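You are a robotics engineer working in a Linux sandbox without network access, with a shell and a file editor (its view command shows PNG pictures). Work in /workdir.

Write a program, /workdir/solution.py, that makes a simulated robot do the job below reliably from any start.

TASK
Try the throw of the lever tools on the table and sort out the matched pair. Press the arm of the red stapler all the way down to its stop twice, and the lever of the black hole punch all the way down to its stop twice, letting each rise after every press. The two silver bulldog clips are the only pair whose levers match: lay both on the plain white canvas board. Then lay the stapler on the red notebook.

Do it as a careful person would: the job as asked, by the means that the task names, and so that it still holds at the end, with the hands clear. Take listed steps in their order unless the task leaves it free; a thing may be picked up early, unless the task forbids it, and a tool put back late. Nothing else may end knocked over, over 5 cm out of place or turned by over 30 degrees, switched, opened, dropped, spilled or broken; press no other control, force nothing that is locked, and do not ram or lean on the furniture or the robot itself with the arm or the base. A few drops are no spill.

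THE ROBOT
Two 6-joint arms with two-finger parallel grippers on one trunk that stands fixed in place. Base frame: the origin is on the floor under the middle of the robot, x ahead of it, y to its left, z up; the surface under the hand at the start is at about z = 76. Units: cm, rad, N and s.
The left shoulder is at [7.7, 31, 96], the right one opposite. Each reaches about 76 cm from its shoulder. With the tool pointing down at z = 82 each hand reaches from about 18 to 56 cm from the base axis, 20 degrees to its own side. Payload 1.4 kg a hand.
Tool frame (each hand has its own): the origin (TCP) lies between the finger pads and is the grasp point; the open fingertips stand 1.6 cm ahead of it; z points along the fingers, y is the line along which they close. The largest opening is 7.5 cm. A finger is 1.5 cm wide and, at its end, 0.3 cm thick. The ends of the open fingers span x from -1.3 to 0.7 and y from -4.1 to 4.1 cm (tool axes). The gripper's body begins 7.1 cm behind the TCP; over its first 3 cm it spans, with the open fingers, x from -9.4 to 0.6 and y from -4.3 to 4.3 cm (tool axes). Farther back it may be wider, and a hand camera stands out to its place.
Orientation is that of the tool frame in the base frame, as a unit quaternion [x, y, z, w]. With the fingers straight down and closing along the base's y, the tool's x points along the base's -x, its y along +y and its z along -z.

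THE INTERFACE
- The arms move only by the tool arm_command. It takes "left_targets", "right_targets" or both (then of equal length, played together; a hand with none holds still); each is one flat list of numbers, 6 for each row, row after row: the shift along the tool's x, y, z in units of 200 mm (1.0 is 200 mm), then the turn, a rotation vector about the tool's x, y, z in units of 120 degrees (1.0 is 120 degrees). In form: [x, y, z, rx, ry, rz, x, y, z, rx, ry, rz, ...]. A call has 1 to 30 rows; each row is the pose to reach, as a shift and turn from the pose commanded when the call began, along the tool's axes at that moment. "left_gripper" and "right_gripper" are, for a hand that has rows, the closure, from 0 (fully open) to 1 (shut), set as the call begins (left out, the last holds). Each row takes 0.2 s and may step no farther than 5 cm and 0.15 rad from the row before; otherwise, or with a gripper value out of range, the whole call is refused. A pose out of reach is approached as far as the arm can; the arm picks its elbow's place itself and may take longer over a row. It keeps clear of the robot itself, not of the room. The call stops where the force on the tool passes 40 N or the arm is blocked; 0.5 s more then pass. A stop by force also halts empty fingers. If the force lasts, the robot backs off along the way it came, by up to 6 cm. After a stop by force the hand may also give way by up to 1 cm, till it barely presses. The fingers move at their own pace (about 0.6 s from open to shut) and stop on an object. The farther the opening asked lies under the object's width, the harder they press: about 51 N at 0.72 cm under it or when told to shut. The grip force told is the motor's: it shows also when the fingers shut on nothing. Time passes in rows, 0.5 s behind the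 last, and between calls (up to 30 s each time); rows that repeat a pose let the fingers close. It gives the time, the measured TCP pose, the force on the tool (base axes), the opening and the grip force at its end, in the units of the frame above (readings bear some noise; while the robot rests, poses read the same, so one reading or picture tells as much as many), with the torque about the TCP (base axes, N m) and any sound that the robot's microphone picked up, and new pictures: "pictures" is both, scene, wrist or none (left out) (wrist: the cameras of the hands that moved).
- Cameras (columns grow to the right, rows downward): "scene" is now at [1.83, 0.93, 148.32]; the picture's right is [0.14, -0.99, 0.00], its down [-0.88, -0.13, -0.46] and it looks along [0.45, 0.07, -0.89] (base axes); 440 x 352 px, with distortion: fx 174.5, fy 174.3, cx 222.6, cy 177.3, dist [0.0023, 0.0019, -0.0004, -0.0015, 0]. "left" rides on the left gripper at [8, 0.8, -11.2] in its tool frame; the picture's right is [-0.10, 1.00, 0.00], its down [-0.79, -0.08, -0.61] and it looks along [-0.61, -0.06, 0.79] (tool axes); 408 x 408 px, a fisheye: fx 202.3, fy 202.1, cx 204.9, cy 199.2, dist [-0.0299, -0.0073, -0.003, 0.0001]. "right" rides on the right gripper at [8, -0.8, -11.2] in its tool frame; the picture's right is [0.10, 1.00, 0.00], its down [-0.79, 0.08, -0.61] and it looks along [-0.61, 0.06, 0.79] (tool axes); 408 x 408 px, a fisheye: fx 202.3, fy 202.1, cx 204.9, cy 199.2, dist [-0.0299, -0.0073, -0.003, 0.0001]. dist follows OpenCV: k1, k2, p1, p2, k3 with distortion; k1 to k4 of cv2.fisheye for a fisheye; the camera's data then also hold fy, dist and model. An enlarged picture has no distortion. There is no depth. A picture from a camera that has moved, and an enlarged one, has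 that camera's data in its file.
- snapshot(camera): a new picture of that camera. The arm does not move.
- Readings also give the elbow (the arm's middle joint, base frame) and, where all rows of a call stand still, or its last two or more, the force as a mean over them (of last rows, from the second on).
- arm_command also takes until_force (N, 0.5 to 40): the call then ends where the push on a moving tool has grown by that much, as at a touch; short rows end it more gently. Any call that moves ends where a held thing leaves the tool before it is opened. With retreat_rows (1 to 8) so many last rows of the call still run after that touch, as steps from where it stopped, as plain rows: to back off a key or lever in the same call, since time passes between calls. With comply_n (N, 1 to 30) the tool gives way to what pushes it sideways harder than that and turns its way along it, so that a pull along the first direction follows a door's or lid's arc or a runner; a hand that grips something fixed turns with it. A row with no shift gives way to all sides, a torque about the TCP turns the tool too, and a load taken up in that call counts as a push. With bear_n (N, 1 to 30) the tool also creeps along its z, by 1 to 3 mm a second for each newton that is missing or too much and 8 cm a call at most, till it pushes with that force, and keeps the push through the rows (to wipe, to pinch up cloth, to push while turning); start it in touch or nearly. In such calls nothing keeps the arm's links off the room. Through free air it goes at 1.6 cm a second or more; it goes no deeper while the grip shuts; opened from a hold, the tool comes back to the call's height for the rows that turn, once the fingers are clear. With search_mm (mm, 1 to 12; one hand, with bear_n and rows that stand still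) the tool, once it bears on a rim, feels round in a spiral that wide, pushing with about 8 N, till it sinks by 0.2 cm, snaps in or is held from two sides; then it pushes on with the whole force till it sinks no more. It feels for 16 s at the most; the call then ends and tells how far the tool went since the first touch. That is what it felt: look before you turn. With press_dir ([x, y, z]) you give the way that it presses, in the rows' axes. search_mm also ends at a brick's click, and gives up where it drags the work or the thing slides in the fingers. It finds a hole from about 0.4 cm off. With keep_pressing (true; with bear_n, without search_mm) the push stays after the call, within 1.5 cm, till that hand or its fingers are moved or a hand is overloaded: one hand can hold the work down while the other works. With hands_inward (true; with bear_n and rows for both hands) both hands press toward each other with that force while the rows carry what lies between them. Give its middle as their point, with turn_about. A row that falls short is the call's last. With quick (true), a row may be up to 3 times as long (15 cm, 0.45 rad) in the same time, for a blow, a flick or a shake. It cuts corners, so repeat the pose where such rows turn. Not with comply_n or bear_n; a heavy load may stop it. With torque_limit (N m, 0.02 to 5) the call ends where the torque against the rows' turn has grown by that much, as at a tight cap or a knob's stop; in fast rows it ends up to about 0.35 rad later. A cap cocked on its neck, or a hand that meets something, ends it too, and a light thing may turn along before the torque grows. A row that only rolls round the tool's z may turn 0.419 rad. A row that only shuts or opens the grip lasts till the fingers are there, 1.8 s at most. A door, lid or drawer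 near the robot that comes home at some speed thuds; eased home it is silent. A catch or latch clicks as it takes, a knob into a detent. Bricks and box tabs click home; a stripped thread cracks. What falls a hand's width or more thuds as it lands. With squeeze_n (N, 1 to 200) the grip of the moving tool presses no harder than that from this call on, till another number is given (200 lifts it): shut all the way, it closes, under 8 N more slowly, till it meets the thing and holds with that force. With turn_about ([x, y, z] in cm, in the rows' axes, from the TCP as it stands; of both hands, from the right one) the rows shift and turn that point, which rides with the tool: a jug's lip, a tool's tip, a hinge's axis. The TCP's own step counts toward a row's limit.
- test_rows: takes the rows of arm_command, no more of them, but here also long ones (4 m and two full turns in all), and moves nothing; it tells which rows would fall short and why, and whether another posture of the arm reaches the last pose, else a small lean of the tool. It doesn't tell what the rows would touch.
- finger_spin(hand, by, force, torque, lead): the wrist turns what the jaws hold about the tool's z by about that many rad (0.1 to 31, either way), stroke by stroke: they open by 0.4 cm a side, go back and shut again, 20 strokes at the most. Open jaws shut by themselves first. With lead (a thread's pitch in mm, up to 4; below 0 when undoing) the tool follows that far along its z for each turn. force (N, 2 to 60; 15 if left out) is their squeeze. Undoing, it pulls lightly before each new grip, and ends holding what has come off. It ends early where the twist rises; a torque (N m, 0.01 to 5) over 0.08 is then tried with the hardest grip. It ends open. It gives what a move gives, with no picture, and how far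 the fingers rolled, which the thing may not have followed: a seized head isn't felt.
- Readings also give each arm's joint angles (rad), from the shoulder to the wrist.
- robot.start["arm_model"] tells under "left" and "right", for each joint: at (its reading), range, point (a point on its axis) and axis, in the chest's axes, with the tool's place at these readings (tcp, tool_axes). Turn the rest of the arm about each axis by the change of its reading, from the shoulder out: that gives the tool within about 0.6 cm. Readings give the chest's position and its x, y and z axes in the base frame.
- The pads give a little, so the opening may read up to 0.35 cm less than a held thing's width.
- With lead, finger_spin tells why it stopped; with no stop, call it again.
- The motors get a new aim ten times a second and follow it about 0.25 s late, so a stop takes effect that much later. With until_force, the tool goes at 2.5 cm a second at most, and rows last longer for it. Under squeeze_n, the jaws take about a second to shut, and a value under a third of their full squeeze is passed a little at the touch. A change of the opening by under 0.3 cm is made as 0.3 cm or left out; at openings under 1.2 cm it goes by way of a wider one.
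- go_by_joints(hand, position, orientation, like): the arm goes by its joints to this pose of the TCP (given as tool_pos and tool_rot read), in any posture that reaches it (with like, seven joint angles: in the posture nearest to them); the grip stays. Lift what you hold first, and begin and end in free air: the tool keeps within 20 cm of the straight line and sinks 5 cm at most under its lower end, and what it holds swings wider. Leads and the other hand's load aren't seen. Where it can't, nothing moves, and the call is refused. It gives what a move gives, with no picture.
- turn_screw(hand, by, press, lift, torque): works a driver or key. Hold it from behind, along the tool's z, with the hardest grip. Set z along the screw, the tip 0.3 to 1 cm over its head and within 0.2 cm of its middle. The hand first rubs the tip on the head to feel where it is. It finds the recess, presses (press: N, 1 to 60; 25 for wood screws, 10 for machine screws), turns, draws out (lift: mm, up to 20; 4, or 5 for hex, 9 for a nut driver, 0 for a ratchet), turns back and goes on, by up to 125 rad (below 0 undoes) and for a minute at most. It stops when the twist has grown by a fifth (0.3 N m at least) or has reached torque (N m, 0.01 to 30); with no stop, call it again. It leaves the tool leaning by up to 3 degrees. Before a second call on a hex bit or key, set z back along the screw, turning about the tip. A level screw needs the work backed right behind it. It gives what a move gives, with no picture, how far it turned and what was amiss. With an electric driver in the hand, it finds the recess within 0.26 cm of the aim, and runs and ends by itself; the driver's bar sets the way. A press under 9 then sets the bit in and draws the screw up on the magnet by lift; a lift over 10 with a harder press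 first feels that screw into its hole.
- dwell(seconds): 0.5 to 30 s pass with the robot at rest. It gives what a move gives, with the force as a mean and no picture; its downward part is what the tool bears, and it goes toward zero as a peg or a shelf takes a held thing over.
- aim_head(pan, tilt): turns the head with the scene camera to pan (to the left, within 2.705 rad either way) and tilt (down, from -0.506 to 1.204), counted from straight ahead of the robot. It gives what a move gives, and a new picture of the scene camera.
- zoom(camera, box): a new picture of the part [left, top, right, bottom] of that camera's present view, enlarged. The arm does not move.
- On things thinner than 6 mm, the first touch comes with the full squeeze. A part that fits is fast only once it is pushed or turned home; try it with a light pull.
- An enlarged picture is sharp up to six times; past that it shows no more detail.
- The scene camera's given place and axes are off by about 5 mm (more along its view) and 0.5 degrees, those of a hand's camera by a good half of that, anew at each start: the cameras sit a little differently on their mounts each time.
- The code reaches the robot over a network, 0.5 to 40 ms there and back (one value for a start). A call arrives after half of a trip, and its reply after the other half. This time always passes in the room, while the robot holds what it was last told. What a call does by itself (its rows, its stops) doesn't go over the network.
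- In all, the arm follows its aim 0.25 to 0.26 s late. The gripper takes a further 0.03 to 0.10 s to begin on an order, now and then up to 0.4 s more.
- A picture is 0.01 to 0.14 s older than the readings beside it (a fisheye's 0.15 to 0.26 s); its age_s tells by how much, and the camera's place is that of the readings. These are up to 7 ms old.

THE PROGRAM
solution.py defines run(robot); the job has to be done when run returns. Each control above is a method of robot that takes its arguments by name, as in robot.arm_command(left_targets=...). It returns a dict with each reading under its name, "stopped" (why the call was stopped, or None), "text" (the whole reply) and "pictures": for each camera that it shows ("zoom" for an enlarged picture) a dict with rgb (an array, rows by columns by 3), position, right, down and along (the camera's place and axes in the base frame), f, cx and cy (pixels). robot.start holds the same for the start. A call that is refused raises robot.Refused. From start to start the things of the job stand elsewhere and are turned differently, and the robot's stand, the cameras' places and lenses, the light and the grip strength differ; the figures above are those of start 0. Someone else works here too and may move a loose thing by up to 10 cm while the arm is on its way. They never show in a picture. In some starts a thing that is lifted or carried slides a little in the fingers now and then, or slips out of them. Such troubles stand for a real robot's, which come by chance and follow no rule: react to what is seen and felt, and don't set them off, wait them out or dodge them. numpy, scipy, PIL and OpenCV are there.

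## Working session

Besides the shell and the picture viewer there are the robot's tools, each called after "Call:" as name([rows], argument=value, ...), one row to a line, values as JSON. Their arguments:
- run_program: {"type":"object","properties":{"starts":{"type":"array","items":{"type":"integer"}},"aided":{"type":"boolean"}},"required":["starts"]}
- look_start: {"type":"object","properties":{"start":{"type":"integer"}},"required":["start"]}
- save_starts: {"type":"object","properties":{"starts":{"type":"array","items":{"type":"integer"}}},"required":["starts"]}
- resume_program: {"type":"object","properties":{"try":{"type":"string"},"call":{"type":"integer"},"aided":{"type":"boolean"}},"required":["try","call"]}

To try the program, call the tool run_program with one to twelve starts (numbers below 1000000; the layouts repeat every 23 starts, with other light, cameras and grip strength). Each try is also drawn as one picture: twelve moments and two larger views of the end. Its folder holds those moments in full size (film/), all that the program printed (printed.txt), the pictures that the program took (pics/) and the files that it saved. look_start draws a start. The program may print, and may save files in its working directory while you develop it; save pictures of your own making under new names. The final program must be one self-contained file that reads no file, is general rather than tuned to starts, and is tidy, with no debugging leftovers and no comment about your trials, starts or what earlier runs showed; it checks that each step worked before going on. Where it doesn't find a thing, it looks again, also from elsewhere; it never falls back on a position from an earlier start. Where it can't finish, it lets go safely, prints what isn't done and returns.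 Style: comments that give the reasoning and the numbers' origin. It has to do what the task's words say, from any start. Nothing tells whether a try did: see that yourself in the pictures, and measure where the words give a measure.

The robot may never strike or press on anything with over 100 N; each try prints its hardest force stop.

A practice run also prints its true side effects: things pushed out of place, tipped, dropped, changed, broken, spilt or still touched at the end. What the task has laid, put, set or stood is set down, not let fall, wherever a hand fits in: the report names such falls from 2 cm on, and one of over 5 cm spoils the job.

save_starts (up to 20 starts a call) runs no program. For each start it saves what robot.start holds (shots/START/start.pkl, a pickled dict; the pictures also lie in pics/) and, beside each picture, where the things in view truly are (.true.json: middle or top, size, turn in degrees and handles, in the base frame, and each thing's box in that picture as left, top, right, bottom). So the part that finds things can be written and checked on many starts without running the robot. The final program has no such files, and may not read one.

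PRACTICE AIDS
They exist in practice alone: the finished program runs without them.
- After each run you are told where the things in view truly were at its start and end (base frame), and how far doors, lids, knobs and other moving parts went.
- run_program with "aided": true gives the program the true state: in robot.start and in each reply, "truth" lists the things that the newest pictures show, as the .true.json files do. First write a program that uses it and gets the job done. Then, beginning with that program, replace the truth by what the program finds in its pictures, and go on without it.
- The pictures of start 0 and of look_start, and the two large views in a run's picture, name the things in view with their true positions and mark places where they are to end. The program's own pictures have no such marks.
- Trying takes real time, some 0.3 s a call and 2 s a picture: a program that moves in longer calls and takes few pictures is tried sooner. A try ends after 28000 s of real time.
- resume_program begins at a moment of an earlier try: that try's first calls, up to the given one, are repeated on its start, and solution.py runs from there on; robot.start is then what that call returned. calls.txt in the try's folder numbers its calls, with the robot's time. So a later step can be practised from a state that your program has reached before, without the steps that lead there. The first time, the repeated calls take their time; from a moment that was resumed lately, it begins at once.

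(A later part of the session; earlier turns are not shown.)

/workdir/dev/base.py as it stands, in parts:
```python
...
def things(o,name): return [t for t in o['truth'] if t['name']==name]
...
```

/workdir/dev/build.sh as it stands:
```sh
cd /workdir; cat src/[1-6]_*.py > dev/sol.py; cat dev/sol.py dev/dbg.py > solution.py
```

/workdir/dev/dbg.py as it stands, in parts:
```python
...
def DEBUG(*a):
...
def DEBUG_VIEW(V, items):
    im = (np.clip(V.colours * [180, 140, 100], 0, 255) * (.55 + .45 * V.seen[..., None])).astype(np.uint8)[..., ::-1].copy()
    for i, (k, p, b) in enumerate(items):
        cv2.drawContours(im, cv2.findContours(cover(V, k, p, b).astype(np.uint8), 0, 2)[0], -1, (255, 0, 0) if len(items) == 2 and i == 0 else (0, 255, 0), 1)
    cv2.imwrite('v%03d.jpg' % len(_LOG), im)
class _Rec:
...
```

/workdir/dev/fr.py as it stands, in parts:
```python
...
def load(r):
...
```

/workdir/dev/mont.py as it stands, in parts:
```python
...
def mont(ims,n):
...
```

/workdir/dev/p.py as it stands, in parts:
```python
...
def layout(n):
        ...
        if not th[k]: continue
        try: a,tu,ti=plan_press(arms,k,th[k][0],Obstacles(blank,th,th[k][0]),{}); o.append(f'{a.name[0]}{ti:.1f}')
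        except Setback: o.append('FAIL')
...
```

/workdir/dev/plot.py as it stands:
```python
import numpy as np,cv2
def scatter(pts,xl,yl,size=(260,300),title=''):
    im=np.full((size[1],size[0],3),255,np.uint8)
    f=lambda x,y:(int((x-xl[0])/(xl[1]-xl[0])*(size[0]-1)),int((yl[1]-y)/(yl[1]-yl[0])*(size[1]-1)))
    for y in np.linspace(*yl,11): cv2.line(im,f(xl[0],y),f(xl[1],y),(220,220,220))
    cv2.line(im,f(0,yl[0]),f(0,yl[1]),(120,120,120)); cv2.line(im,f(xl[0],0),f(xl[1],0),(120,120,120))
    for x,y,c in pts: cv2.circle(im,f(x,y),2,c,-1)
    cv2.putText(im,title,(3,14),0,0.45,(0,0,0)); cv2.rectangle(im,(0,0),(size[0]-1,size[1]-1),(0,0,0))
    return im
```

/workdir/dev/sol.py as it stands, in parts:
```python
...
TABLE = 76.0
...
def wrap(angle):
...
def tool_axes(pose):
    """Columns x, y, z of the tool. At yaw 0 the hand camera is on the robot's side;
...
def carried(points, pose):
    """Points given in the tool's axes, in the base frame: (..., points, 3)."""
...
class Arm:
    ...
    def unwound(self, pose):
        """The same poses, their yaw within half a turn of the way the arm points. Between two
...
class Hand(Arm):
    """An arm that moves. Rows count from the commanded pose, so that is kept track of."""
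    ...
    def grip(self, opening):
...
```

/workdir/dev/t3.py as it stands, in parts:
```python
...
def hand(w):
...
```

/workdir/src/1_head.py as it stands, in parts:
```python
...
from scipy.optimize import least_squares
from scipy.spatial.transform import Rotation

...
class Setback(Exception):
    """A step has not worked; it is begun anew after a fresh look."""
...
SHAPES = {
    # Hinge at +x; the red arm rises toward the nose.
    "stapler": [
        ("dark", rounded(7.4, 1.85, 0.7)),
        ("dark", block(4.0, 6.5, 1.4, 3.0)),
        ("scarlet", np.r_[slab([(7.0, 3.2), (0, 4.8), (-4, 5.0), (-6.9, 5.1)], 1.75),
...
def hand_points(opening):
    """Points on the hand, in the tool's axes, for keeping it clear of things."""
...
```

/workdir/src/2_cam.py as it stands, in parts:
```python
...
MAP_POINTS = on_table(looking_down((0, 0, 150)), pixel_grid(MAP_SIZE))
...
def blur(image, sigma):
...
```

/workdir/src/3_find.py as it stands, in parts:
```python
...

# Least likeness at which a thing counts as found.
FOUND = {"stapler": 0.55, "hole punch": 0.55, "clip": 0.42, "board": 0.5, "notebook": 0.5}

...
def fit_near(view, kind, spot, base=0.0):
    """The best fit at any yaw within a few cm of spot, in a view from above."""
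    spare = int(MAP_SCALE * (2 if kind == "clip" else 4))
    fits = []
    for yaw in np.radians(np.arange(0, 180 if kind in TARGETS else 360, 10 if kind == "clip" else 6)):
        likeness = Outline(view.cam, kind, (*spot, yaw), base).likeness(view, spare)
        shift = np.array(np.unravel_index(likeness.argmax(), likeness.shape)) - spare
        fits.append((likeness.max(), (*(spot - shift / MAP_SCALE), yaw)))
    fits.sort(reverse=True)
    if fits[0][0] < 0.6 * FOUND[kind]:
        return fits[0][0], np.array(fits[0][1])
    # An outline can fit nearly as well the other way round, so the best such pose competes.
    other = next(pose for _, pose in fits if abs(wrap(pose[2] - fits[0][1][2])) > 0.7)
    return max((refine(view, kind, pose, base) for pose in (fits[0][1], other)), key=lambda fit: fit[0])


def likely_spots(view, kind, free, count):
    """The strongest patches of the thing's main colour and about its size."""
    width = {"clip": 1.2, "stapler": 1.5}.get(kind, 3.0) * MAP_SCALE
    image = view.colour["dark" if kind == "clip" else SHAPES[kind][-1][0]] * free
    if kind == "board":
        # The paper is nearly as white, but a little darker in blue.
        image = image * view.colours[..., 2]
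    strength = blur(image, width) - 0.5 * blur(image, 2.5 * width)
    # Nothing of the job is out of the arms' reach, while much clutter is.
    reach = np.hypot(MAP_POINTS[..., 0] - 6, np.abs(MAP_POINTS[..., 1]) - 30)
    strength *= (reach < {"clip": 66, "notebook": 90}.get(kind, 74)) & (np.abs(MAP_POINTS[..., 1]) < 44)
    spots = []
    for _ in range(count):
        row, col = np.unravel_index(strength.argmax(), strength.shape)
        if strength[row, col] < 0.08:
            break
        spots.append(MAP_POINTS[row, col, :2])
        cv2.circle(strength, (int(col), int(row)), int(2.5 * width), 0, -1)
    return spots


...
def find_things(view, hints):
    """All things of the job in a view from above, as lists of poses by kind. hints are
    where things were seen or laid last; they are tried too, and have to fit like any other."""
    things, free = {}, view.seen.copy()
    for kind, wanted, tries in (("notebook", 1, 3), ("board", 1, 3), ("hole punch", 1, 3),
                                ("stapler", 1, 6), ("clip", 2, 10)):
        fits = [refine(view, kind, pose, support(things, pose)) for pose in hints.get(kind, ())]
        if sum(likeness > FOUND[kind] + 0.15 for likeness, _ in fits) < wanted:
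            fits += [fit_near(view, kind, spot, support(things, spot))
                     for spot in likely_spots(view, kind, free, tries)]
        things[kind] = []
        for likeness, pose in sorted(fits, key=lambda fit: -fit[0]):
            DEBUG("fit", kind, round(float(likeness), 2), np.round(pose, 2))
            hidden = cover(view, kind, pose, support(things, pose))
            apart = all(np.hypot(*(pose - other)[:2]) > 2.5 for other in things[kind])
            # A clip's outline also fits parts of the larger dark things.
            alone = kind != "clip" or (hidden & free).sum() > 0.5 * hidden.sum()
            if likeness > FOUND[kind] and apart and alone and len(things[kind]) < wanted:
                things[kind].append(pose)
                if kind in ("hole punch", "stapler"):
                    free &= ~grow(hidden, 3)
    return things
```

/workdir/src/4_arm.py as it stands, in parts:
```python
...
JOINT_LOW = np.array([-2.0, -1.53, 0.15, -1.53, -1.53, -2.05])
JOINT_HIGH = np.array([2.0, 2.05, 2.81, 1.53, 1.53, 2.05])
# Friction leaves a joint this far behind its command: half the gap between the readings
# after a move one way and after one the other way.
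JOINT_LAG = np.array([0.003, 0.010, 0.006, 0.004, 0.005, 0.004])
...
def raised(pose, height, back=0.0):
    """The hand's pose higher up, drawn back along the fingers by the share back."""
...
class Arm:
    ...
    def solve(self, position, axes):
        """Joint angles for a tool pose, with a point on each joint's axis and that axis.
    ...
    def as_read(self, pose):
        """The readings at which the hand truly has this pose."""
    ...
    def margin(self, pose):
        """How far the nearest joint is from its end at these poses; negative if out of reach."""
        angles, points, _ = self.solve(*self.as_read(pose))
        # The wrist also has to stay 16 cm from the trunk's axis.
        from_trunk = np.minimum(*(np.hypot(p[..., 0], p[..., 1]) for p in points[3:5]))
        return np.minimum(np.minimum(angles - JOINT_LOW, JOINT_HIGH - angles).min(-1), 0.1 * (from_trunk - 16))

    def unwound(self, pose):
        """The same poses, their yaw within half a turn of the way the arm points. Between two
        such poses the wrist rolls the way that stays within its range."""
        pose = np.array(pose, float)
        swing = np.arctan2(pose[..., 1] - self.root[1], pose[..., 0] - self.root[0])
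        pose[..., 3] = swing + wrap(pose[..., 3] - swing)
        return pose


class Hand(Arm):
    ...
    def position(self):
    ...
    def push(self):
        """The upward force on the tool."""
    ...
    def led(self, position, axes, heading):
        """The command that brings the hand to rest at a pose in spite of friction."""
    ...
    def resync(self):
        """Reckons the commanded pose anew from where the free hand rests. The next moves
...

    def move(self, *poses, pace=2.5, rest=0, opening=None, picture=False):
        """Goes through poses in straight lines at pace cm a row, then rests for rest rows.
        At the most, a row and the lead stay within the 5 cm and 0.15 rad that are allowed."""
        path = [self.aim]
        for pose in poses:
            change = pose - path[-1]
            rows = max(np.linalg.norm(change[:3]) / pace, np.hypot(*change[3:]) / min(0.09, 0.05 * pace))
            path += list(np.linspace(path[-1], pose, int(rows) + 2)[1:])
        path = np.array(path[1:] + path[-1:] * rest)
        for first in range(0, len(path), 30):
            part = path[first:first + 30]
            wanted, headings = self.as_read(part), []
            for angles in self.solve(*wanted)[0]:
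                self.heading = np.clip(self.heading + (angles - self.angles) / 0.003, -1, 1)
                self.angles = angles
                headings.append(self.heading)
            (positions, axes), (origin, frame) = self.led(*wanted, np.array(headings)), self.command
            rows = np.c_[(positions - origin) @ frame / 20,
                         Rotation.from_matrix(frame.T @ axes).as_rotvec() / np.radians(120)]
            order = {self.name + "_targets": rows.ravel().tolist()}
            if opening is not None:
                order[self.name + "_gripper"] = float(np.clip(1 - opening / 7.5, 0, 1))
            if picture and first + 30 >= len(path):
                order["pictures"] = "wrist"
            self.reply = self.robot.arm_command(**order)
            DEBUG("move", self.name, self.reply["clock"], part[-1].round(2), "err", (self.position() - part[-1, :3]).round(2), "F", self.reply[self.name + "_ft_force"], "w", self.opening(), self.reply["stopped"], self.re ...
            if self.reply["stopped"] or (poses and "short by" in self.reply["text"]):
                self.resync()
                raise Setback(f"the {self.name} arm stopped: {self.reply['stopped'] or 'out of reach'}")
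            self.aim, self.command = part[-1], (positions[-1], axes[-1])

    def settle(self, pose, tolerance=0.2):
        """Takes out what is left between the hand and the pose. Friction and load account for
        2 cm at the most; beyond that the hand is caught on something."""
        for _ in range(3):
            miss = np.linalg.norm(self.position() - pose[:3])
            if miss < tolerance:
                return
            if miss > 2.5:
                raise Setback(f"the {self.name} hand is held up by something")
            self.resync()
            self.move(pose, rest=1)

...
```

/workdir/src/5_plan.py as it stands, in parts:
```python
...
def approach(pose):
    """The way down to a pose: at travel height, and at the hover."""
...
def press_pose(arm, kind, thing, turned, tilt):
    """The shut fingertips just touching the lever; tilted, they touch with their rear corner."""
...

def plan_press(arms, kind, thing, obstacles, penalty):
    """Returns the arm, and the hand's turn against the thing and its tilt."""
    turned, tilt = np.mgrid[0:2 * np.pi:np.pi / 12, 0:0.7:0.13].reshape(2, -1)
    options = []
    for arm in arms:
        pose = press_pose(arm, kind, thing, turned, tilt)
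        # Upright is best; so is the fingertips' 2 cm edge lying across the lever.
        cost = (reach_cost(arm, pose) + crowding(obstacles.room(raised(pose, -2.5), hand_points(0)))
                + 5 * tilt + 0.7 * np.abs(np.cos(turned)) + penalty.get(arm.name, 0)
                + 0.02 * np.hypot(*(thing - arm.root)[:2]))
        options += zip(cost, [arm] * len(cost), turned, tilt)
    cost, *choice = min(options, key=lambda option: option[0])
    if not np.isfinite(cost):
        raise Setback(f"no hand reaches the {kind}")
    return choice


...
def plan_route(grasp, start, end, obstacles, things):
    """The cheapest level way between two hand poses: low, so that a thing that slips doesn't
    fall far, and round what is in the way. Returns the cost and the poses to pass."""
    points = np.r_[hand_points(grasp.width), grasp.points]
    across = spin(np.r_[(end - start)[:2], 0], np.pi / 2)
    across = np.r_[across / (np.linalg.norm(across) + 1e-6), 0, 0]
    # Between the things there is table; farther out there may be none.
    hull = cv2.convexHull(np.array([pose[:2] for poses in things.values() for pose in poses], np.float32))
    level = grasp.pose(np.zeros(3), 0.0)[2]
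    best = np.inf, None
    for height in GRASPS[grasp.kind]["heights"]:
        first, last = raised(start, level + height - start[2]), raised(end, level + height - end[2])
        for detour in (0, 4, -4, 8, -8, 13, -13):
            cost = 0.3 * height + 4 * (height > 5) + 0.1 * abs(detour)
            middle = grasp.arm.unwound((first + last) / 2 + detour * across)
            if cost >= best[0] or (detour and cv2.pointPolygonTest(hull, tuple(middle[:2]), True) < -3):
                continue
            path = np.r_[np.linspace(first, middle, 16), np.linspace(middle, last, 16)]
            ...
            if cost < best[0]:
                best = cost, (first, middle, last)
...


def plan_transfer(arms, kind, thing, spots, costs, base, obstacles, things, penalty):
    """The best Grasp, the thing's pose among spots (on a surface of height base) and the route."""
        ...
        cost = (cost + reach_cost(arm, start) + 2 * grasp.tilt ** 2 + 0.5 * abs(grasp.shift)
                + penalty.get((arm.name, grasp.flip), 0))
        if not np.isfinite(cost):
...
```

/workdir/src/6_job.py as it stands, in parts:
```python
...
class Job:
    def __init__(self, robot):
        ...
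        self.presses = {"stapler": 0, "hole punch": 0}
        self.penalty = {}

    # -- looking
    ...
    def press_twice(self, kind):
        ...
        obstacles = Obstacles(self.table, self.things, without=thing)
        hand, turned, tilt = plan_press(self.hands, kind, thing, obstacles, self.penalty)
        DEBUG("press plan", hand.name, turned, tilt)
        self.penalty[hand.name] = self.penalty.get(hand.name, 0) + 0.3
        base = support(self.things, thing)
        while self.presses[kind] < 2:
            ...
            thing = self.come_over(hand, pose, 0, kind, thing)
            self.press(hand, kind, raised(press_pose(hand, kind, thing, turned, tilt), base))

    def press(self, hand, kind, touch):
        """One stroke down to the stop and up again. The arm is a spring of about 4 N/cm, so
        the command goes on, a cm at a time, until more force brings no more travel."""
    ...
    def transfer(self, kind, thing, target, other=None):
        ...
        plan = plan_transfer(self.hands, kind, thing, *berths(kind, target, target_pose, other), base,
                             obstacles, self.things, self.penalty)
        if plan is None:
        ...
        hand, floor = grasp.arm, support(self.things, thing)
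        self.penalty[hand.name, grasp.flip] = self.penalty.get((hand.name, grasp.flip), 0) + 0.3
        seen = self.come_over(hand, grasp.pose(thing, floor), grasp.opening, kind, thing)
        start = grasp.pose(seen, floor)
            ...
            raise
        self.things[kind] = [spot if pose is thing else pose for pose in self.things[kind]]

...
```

View /workdir/dev/a.png

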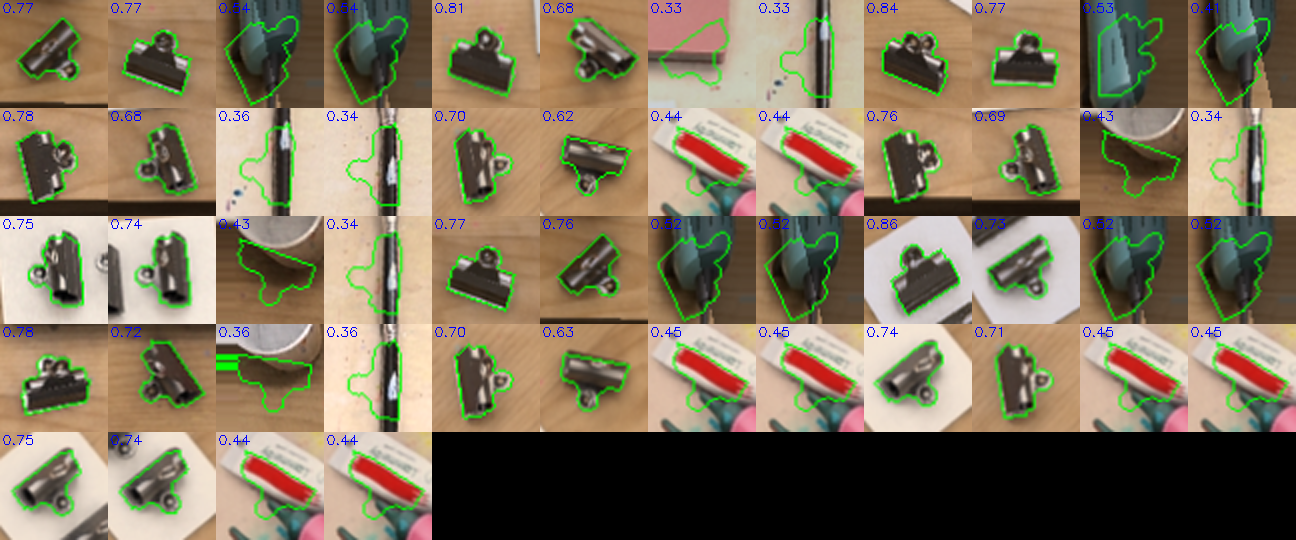

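```bash
cd /workdir; python - <<'E'
p='src/3_find.py'; s=open(p).read()
s=s.replace('''# Least likeness at which a thing counts as found.
FOUND = {"stapler": 0.55, "hole punch": 0.55, "clip": 0.42, "board": 0.5, "notebook": 0.5}''','''# Least likeness at which a thing counts as found. The things themselves score 0.62 to 0.95,
# the clutter on the table up to 0.5.
FOUND = 0.55''')
s=s.replace("FOUND[kind]","FOUND")
s=s.replace('''        # The paper is nearly as white, but a little darker in blue.
        image = image * view.colours[..., 2]
''','''        # The paper is nearly as white, but a little darker in blue. Clips on it are filled in.
        image = cv2.morphologyEx(image * blur(view.colours[..., 2], 4), cv2.MORPH_CLOSE, np.ones((27, 27)))
''')
s=s.replace('''    # Nothing of the job is out of the arms' reach, while much clutter is.
    reach = np.hypot(MAP_POINTS[..., 0] - 6, np.abs(MAP_POINTS[..., 1]) - 30)
    strength *= (reach < {"clip": 66, "notebook": 90}.get(kind, 74)) & (np.abs(MAP_POINTS[..., 1]) < 44)
''','''    strength *= within_reach(kind, MAP_POINTS)
''')
s=s.replace('''def likely_spots(''','''def within_reach(kind, spot):
    """Nothing of the job is out of the arms' reach, while much clutter is."""
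    x, y = spot[..., 0], np.abs(spot[..., 1])
    return (np.hypot(x - 6, y - 30) < {"clip": 66, "notebook": 90}.get(kind, 74)) & (y < 42.5)


def likely_spots(''')
s=s.replace('''    where things were seen or laid last; they are tried too, and have to fit like any other."""''','''    where things were seen or laid last; they have to fit too, but are preferred a little."""''')
s=s.replace('''        if sum(likeness > FOUND + 0.15 for likeness, _ in fits) < wanted:''','''        fits = [(likeness + 0.05, pose) for likeness, pose in fits]
        if sum(likeness > FOUND + 0.15 for likeness, _ in fits) < wanted:''')
s=s.replace("if likeness > FOUND and apart and alone and len","if likeness > FOUND and apart and alone and within_reach(kind, pose) and len")
s=s.replace('("board", 1, 3)','("board", 1, 4)')
open(p,'w').write(s)

p='src/4_arm.py'; s=open(p).read()
s=s.replace('''
# Friction leaves''','''# The robot keeps the hand off the plate that its arms stand on, and off their feet.
# Sizes as test_rows tells them.
PLATE_FRONT, PLATE_TOP, FOOT_RADIUS = 16.0, 85.5, 6.0
HAND_HULL = hand_points(7.5)[ConvexHull(hand_points(7.5)).vertices]

# Friction leaves''')
a=s.index("        angles, points, _ = self.solve(*self.as_read(pose))"); b=s.index("    def unwound")
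s=s[:a]+'''        position, axes = self.as_read(pose)
        angles = self.solve(position, axes)[0]
        x, y, z = np.moveaxis(HAND_HULL @ np.swapaxes(axes, -1, -2) + position[..., None, :], -1, 0)
        gap = np.minimum(np.hypot(np.maximum(x - PLATE_FRONT, 0), np.maximum(z - PLATE_TOP, 0)),
                         np.hypot(x - self.root[0], np.abs(y) - abs(self.root[1])) - FOOT_RADIUS)
        return np.minimum(np.minimum(angles - JOINT_LOW, JOINT_HIGH - angles).min(-1), 0.1 * gap.min(-1))

'''+s[b:]
s=s.replace('''"""How far the nearest joint is from its end at these poses; negative if out of reach."""''','''"""How far the nearest joint is from its end at these poses; negative if out of reach.
        A cm between the hand and the robot's body counts as 0.1 rad."""''')
s=s.replace('''            (positions, axes), (origin, frame) = self.led(*wanted, np.array(headings)), self.command
            rows = np.c_[(positions - origin) @ frame / 20,
                         Rotation.from_matrix(frame.T @ axes).as_rotvec() / np.radians(120)]
            order = {self.name + "_targets": rows.ravel().tolist()}
''','''            positions, axes = self.led(*wanted, np.array(headings))
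            order = self.rows(positions, axes)
''')
s=s.replace('''    def move(self, *poses''','''    def rows(self, positions, axes):
        origin, frame = self.command
        rows = np.c_[(positions - origin) @ frame / 20,
                     Rotation.from_matrix(frame.T @ axes).as_rotvec() / np.radians(120)]
        return {self.name + "_targets": rows.ravel().tolist()}

    def reaches(self, *poses):
        """Asks the robot whether the hand can go through up to ten poses."""
        path = np.concatenate([np.linspace(a, b, 4)[1:] for a, b in zip((self.aim, *poses), poses)])
        text = self.robot.test_rows(**self.rows(*self.as_read(path)))["text"]
        DEBUG("test_rows", text[:200])
        return "fall short" not in text

    def move(self, *poses''')
s=s.replace('''            if self.reply["stopped"] or (poses and "short by" in self.reply["text"]):
                self.resync()
''','''            if self.reply["stopped"] or (poses and "short by" in self.reply["text"]):
                self.heading = np.zeros(6)
                self.resync()
''')
s=s.replace('''        """Takes out what is left between the hand and the pose. Friction and load account for
        2 cm at the most; beyond that the hand is caught on something."""''','''        """Takes out what is left between the hand and the pose. Friction and load account for
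        2.5 cm and 6 N upward at the most; beyond that the hand is caught on something."""''')
s=s.replace("if miss > 2.5:","if miss > 2.5 or self.push() > 8:")
open(p,'w').write(s)
p='src/1_head.py'; s=open(p).read()
s=s.replace("from scipy.spatial.transform","from scipy.spatial import ConvexHull\nfrom scipy.spatial.transform")
open(p,'w').write(s)

p='src/5_plan.py'; s=open(p).read()
s=s.replace('''def plan_press(arms, kind, thing, obstacles, penalty):
    """Returns the arm, and the hand's turn against the thing and its tilt."""''','''def wariness(failures, arm, turned, tilt):
    """The cost of ways (the arm, the hand's turn against the thing, its tilt) that are like
    ones that have failed."""
    return sum(0.4 + (np.cos(turned - old_turned) > 0.9) * (0.6 + 1.5 * (np.abs(tilt - old_tilt) < 0.1))
               for old_arm, old_turned, old_tilt in failures if old_arm is arm)


def plan_press(arms, kind, thing, obstacles, failures):
    """Returns the arm, and the hand's turn against the thing and its tilt."""''')
s=s.replace("+ penalty.get(arm.name, 0)","+ wariness(failures, arm, turned, tilt)")
s=s.replace('''    cost, *choice = min(options, key=lambda option: option[0])
    if not np.isfinite(cost):
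        raise Setback(f"no hand reaches the {kind}")
    return choice
''','''    for cost, arm, turned, tilt in sorted(options, key=lambda option: option[0])[:60]:
        pose = press_pose(arm, kind, thing, turned, tilt)
        # At the stop the command lies up to 7 cm under the point of first touch.
        if np.isfinite(cost) and arm.reaches(*approach(pose), raised(pose, -7)):
            return arm, turned, tilt
    raise Setback(f"no hand reaches the {kind}")
''')
s=s.replace("obstacles, things, penalty):","obstacles, things, failures):")
s=s.replace("penalty.get((arm.name, grasp.flip), 0)","wariness(failures, arm, grasp.flip, grasp.tilt)")
a=s.index("    best = np.inf, None\n    for cost, grasp, spot, start, end in sorted")
s=s[:a]+'''    plans = []
    for cost, grasp, spot, start, end in sorted(options, key=lambda option: option[0])[:60]:
        if np.isfinite(cost):
            extra, route = plan_route(grasp, start, end, obstacles, things)
            plans.append((cost + extra, grasp, spot, route, start, end))
    for cost, grasp, spot, route, start, end in sorted(plans, key=lambda plan: plan[0]):
        if np.isfinite(cost) and grasp.arm.reaches(*approach(start), raised(start, -0.4), *route,
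                                                   raised(end, -0.8), *approach(end)[::-1]):
            DEBUG("plan", kind, cost, grasp.arm.name, grasp.flip, grasp.shift, grasp.tilt, grasp.opening, spot.round(2), np.round(route, 1).tolist())
            return grasp, spot, route
    return None


'''
open(p,'w').write(s)

p='src/6_job.py'; s=open(p).read()
s=s.replace("        self.penalty = {}\n",'''        # The ways in which each kind of thing has been taken on without success.
        self.failures = {kind: [] for kind in SHAPES}
''')
s=s.replace("obstacles, self.penalty)\n        DEBUG(\"press plan\"","obstacles, self.failures[kind])\n        DEBUG(\"press plan\"")
s=s.replace("        self.penalty[hand.name] = self.penalty.get(hand.name, 0) + 0.3\n","        self.failures[kind].append((hand, turned, tilt))\n")
s=s.replace('''turned, tilt), base))

    def press(''','''turned, tilt), base))
        self.failures[kind].clear()

    def press(''')
s=s.replace("obstacles, self.things, self.penalty)","obstacles, self.things, self.failures[kind])")
s=s.replace("        self.penalty[hand.name, grasp.flip] = self.penalty.get((hand.name, grasp.flip), 0) + 0.3\n","        self.failures[kind].append((hand, grasp.flip, grasp.tilt))\n")
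s=s.replace("        self.things[kind] = [spot if pose","        self.failures[kind].clear()\n        self.things[kind] = [spot if pose")
s=s.replace("FOUND[kind]","FOUND")
open(p,'w').write(s)
p='dev/p.py'; s=open(p).read()
s=s.replace("th[k][0]),{})","th[k][0]),[])").replace(",th,{})",",th,[])").replace("names={","Arm.reaches=lambda s,*p: True\nnames={")
open(p,'w').write(s)
p='dev/dbg.py'; s=open(p).read()
s=s.replace("    cv2.imwrite('v%03d.jpg'","    if len(items) == 2: _pk.dump((dict(V.cam, rgb=None), V.colours.astype(np.float16), V.seen, items), open('w%03d.pkl' % len(_LOG), 'wb'))\n    cv2.imwrite('v%03d.jpg'")
open(p,'w').write(s)
E
sh dev/build.sh; cd dev; export OMP_NUM_THREADS=1; python p.py $(seq 0 11) > o1.txt & python p.py $(seq 12 22) > o2.txt; wait; cat o1.txt o2.txt
```

```text
0 l0.0 r0.0 | c0.7 l f0 s0 t0 h2.2 in1.4 | c0.9 r f0 s0 t0.15 h2.2 in2.0 | c3.1 l f3 s0 t0.87 h4.0 in2.4 2s
1 l0.0 r0.0 | c7.4 r f3 s0 t0.15 h2.2 in2.0 | c8.3 l f0 s0 t0.6 h4.5 in1.6 | c2.0 r f3 s0 t0.5 h4.0 in2.4 2s
2 l0.0 r0.0 | c0.9 r f3 s0 t0.3 h2.2 in2.0 | c1.3 l f0 s0 t0.3 h2.2 in2.2 | c4.5 r f3 s0 t0.87 h4.6 in1.7 3s
3 l0.0 r0.0 | c0.7 r f3 s0 t0 h2.2 in2.0 | c1.7 r f0 s0 t0.3 h3.2 in2.2 | c2.5 r f0 s0 t0.72 h4.0 in2.4 3s
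4 l0.0 r0.0 | c0.9 r f0 s0 t0.3 h2.2 in2.0 | c1.2 r f3 s0 t0.3 h2.2 in2.2 | c4.9 r f0 s0 t0.72 h4.0 in0.5 2s
5 l0.0 r0.5 | c1.0 r f0 s0 t0.3 h2.2 in2.0 | c1.3 r f0 s0 t0.15 h2.2 in2.2 | FAIL 2s
6 l0.0 r0.0 | c0.8 l f0 s0 t0.15 h2.2 in1.4 | c1.1 r f0 s0 t0.15 h2.2 in2.0 | c5.4 l f3 s0 t0.72 h4.0 in1.7 2s
7 l0.0 r0.0 | c0.7 l f3 s0 t0 h2.2 in2.0 | c2.2 l f3 s0 t0.15 h2.2 in2.4 | c2.4 l f3 s0 t0.72 h4.0 in2.4 2s
8 l0.0 r0.0 | c0.8 l f3 s0 t0 h2.2 in1.4 | c0.9 r f3 s0 t0 h2.2 in2.0 | c2.4 l f0 s0 t0.72 h4.0 in2.6 2s
9 l0.0 r0.0 | c0.8 l f3 s0 t0 h2.2 in2.0 | c1.1 r f0 s0 t0.15 h2.2 in2.4 | c6.8 l f0 s-3 t0.87 h4.0 in0.5 2s
10 l0.0 r0.0 | c1.4 l f3 s0 t0 h2.2 in2.0 | c1.3 r f3 s0 t0 h2.2 in2.2 | c2.3 r f3 s0 t0.62 h4.0 in2.4 2s
11 l0.0 r0.0 | FAIL | c1.8 r f0 s0 t0 h2.2 in1.9 | c2.6 r f0 s0 t0.62 h4.0 in1.7 2s
12 l0.0 r0.0 | c0.8 l f3 s0 t0 h2.2 in2.0 | c3.6 r f3 s0 t0.3 h3.2 in1.4 | c3.4 l f0 s0 t0.87 h4.0 in1.7 3s
13 l0.0 r0.0 | c1.8 r f3 s0 t0.15 h2.2 in2.0 | c1.6 r f0 s0 t0.3 h3.2 in2.2 | c2.8 r f0 s0 t0.72 h4.0 in2.2 3s
14 l0.0 r0.0 | c1.6 r f3 s0 t0.3 h2.2 in2.0 | c1.1 l f0 s0 t0.15 h2.2 in2.2 | c7.1 l f0 s-3 t0.87 h4.0 in0.7 2s
15 l0.0 r0.0 | c1.0 l f3 s0 t0.3 h2.2 in2.0 | c6.0 l f0 s0 t0.6 h3.2 in0.6 | c2.8 r f0 s0 t0.8 h4.0 in2.6 3s
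16 l0.0 r0.0 | c0.7 r f3 s0 t0 h2.2 in2.0 | c1.6 r f0 s0 t0.15 h3.2 in2.2 | c6.0 l f0 s-1.5 t0.87 h4.0 in0.5 2s
17 l0.0 r0.0 | c0.7 r f3 s0 t0 h2.2 in2.0 | c1.0 l f3 s0 t0.15 h2.2 in2.2 | c2.6 l f0 s0 t0.72 h4.0 in2.4 3s
18 l0.0 r0.0 | c3.7 l f0 s0 t0.45 h2.2 in2.0 | c1.0 l f3 s0 t0.15 h2.2 in2.2 | c14.0 l f0 s-1.5 t0.8 h4.0 in-0.4 3s
19 l0.0 r0.0 | c1.6 r f3 s0 t0 h2.2 in2.0 | c2.3 l f3 s0 t0.15 h3.2 in2.2 | c3.4 r f0 s0 t0.87 h4.6 in2.4 3s
20 l0.0 r0.0 | c0.8 r f0 s0 t0 h2.2 in2.0 | c5.1 l f0 s0 t0.15 h4.5 in1.4 | c4.7 l f0 s0 t0.8 h4.0 in1.1 2s
21 l0.0 r0.0 | c1.0 l f0 s0 t0 h2.2 in2.0 | c2.3 l f3 s0 t0.3 h2.2 in2.2 | c2.7 l f0 s0 t0.8 h4.0 in2.4 2s
22 l0.0 r0.0 | c0.7 r f3 s0 t0 h2.2 in2.0 | c5.9 r f3 s0 t0.15 h2.2 in2.4 | c2.3 l f3 s0 t0.5 h4.0 in2.3 2s
```

```bash
cd /workdir; cat dev/sol.py > solution.py; cat >> solution.py <<'E'

import pickle
def DEBUG(*a): pass
def run(robot):
    rng=np.random.default_rng(1); out=[]
    hands=[Hand(n,robot) for n in('left','right')]
    for h in hands:
        h.move(np.array([24, 43 * h.side, TABLE + 21, 0.4 * h.side, 0.15]),rest=1)
    for h,op in zip(hands,(7.5,6.1)):
        h.grip(op); n=0
        while n<300:
            # come in level from the front, so that the shortfall tells the limit in x
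            pose=h.unwound([14,rng.uniform(-20,20),rng.choice([77.9,77.9,rng.uniform(79,86)]),rng.uniform(-3.14,3.14),rng.choice([0,rng.uniform(-.3,.87)])])
            far=pose+[24,0,0,0,0]; path=np.array([(h.aim+raised(far,6))/2,raised(far,6),far,*np.linspace(far,pose,9)[1:]])
            a=h.solve(path[:,:3],tool_axes(path))[0]
            if np.minimum(a-JOINT_LOW,JOINT_HIGH-a)[:-2].min()<0.04: continue
            n+=1
            try: r=robot.test_rows(**h.rows(*h.as_read(path)))['text']
            except robot.Refused as e: r='REFUSED '+str(e)
            out.append((h.name,path,r))
    pickle.dump((robot.start,out),open('probe.pkl','wb'))
E
cd dev; python - <<'E'
from p import *
for n in(11,22,1,5): print(n,layout(n))
E
```

```text
11 {'clip': [array([21.2 ,  9.8 ,  1.55]), array([ 24.  , -16.9 ,  -0.03])], 'notebook': [array([57.3 , -6.5 ,  0.33])], 'board': [array([39.5, -0.1,  0. ])], 'hole punch': [array([ 38., -18.,   0.])], 'stapler': [array([36.9 , 20.3 ,  0.68])]}
22 {'clip': [array([24.8,  2.5,  2.9]), array([ 26.2 , -22.  ,   2.55])], 'notebook': [array([57.  ,  0.3 , -2.91])], 'board': [array([35.4 ,  1.9 ,  0.79])], 'hole punch': [array([ 38., -18.,   0.])], 'stapler': [array([34.4, 21.6, -1.9])]}
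1 {'clip': [array([34.4 , 14.1 , -0.96]), array([ 28.1 , -21.2 ,  -2.95])], 'notebook': [array([ 58.6 , -12.9 ,  -1.61])], 'board': [array([31.6 , -7.6 , -1.15])], 'hole punch': [array([ 38., -23.,   0.])], 'stapler': [array([40.9 , 11.  , -1.57])]}
5 {'clip': [array([38.2 ,  0.4 ,  1.75]), array([ 50.1 , -21.9 ,  -0.21])], 'notebook': [array([71.7 ,  1.4 ,  2.62])], 'board': [array([ 45.4 , -12.  ,   2.27])], 'hole punch': [array([ 64.3 , -17.7 ,   0.79])], 'stapler': [array([33.4 , 12.7 ,  2.83])]}
```

Call:
run_program(starts=[11], aided=true)

```text
start 11: the program ran to its end; ended at 19 s after 604 calls; force stops 0; side effects: none; picture: runs/012_start11/film.png
truly, at the start (base frame, cm): stapler arm middle [37.0, 20.4, 80.2], turned to -0.0 degrees (shut 0.0, open 9.0); hole punch lever middle [36.9, -18.0, 81.8], turned to -0.0 degrees (shut 0.0, open 16.0); bulldog clip middle [21.2, 9.8, 76.8], turned 89.0 degrees; white canvas board middle [39.5, -0.1, 76.2], turned 0.0 degrees; bulldog clip middle [24.0, -16.9, 76.8], turned -2.0 degrees; stapler middle [36.9, 20.3, 77.7], turned 39.0 degrees; spare journal middle [57.3, -6.5, 76.7], turned 19.0 degrees; clip lever middle [25.2, -16.9, 77.3], turned to -31.0 degrees (shut -31.0, open 30.0); hole punch middle [38.0, -18.0, 78.0], turned -90.0 degrees; clip lever middle [21.2, 11.0, 77.3], turned to -31.0 degrees (shut -31.0, open 30.0); ribbon offcut middle [52.3, 27.1, 76.2], its own corners [[50.5, 28.8, 76.2], [52.8, 24.9, 76.2], [54.1, 25.5, 76.2], [51.8, 29.3, 76.2]], 100% lying open; wide flat brush middle [54.7, -24.1, 76.7], turned 0.0 degrees; large pink paint tube middle [63.2, 18.7, 77.4], turned -82.0 degrees; large peach paint tube middle [63.6, 24.0, 77.4], turned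 -90.0 degrees; tube cap middle [69.3, 15.8, 77.9], turned 100.0 degrees
truly, at the end (base frame, cm): stapler arm middle [37.0, 20.4, 80.2], turned to -0.0 degrees (shut 0.0, open 9.0); hole punch lever middle [36.9, -18.0, 81.8], turned to -0.0 degrees (shut 0.0, open 16.0); bulldog clip middle [21.2, 9.8, 76.8], turned 89.0 degrees; white canvas board middle [39.5, -0.1, 76.2], turned 0.0 degrees; bulldog clip middle [24.0, -16.9, 76.8], turned -2.0 degrees; stapler middle [36.9, 20.3, 77.7], turned 39.0 degrees; spare journal middle [57.3, -6.5, 76.7], turned 19.0 degrees; clip lever middle [25.2, -16.9, 77.3], turned to -31.0 degrees (shut -31.0, open 30.0); hole punch middle [38.0, -18.0, 78.0], turned -90.0 degrees; clip lever middle [21.2, 11.0, 77.3], turned to -31.0 degrees (shut -31.0, open 30.0); ribbon offcut middle [52.3, 27.1, 76.2], its own corners [[50.5, 28.8, 76.2], [52.8, 24.9, 76.2], [54.1, 25.5, 76.2], [51.8, 29.3, 76.2]], 100% lying open; wide flat brush middle [54.7, -24.1, 76.7], turned 0.0 degrees; large white paint tube middle [52.8, 66.6, 77.3], turned -91.0 degrees; white mixing dish middle [63.5, 47.0, 77.7], turned -90.0 degrees
truly, parts that move: stapler arm turns from 0 (shut) to 9 (open) degrees: -0 at the start, -0 to -0 on the way, -0 at the end; hole punch lever turns from 0 (shut) to 16 (open) degrees: -0 at the start, -0 to -0 on the way, -0 at the end; clip lever turns from -31 (shut) to 30 (open) degrees: -31 at the start, -31 to -31 on the way, -31 at the end; clip lever turns from -31 (shut) to 30 (open) degrees: -31 at the start, -31 to -31 on the way, -31 at the end
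```

```bash
cd /workdir/dev; cat > pr2.py <<'E'
import pickle,re,collections
def DEBUG(*a): pass
exec(open('sol.py').read())
np.set_printoptions(suppress=True,linewidth=200,precision=2)
from plot import scatter; from mont import mont
st,out=pickle.load(open('../runs/012_start11/probe.pkl','rb'))
D=[]
for h,path,t in out:
    m=re.search(r"\(row (\d+): the arm would meet the robot's body; short by ([\d.]+) cm",t)
    if not m or int(m[1])<5: continue
    p=path[int(m[1])-1].copy(); p[0]+=float(m[2]); D.append((h,p))
print(len(out),len(D),[t for h,p,t in out[:3]])
def limit(p,op):
    xs=np.arange(38,10,-.1); P=np.tile(p,(len(xs),1)); P[:,0]=xs; q=carried(hand_points(op),P)
    hit=((q[...,0]<16)&(q[...,2]<85.5)).any(-1); return xs[hit.argmax()] if hit.any() else 10
ims=[]
for hh,op in(('left',7.5),('right',6.1)):
    E=[(p,limit(p,op)) for h,p in D if h==hh]
    ims.append(scatter([(abs(wrap(p[3])),p[0]-16,(0,0,255)) for p,l in E if p[4]==0 and p[2]==77.9]+[(abs(wrap(p[3])),l-16,(0,160,0)) for p,l in E if p[4]==0 and p[2]==77.9],(0,3.14),(0,20),(500,400),hh+' upright: limit x-16 vs |yaw| (red true)'))
    ims.append(scatter([(abs(wrap(p[3])),p[0]-l,(0,0,255) if p[4]>.3 else (255,0,0)) for p,l in E],(0,3.14),(-5,5),(500,400),'true - model vs yaw'))
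    ims.append(scatter([(p[4],p[0]-l,(0,0,255) if abs(wrap(p[3]))>1.2 else (255,0,0)) for p,l in E],(-.3,.9),(-5,5),(500,400),'true - model vs tilt'))
cv2.imwrite('a.png',mont(ims,3))
E
python pr2.py | cut -c1-700
```

```text
600 588 ["left hand would fall short: row 10, 11 (row 10: the arm would meet the robot's body; short by 1.9 cm and 0.0 rad; no clear posture reaches the last pose from here)", "left hand would fall short: row 8, 9, 10, 11 (row 8: the arm would meet the robot's body; short by 2.1 cm and 0.0 rad; no clear posture reaches the last pose from here)", "left hand would fall short: row 9, 10, 11 (row 9: the arm would meet the robot's body; short by 3.3 cm and 0.0 rad; no clear posture reaches the last pose from here)"]
```

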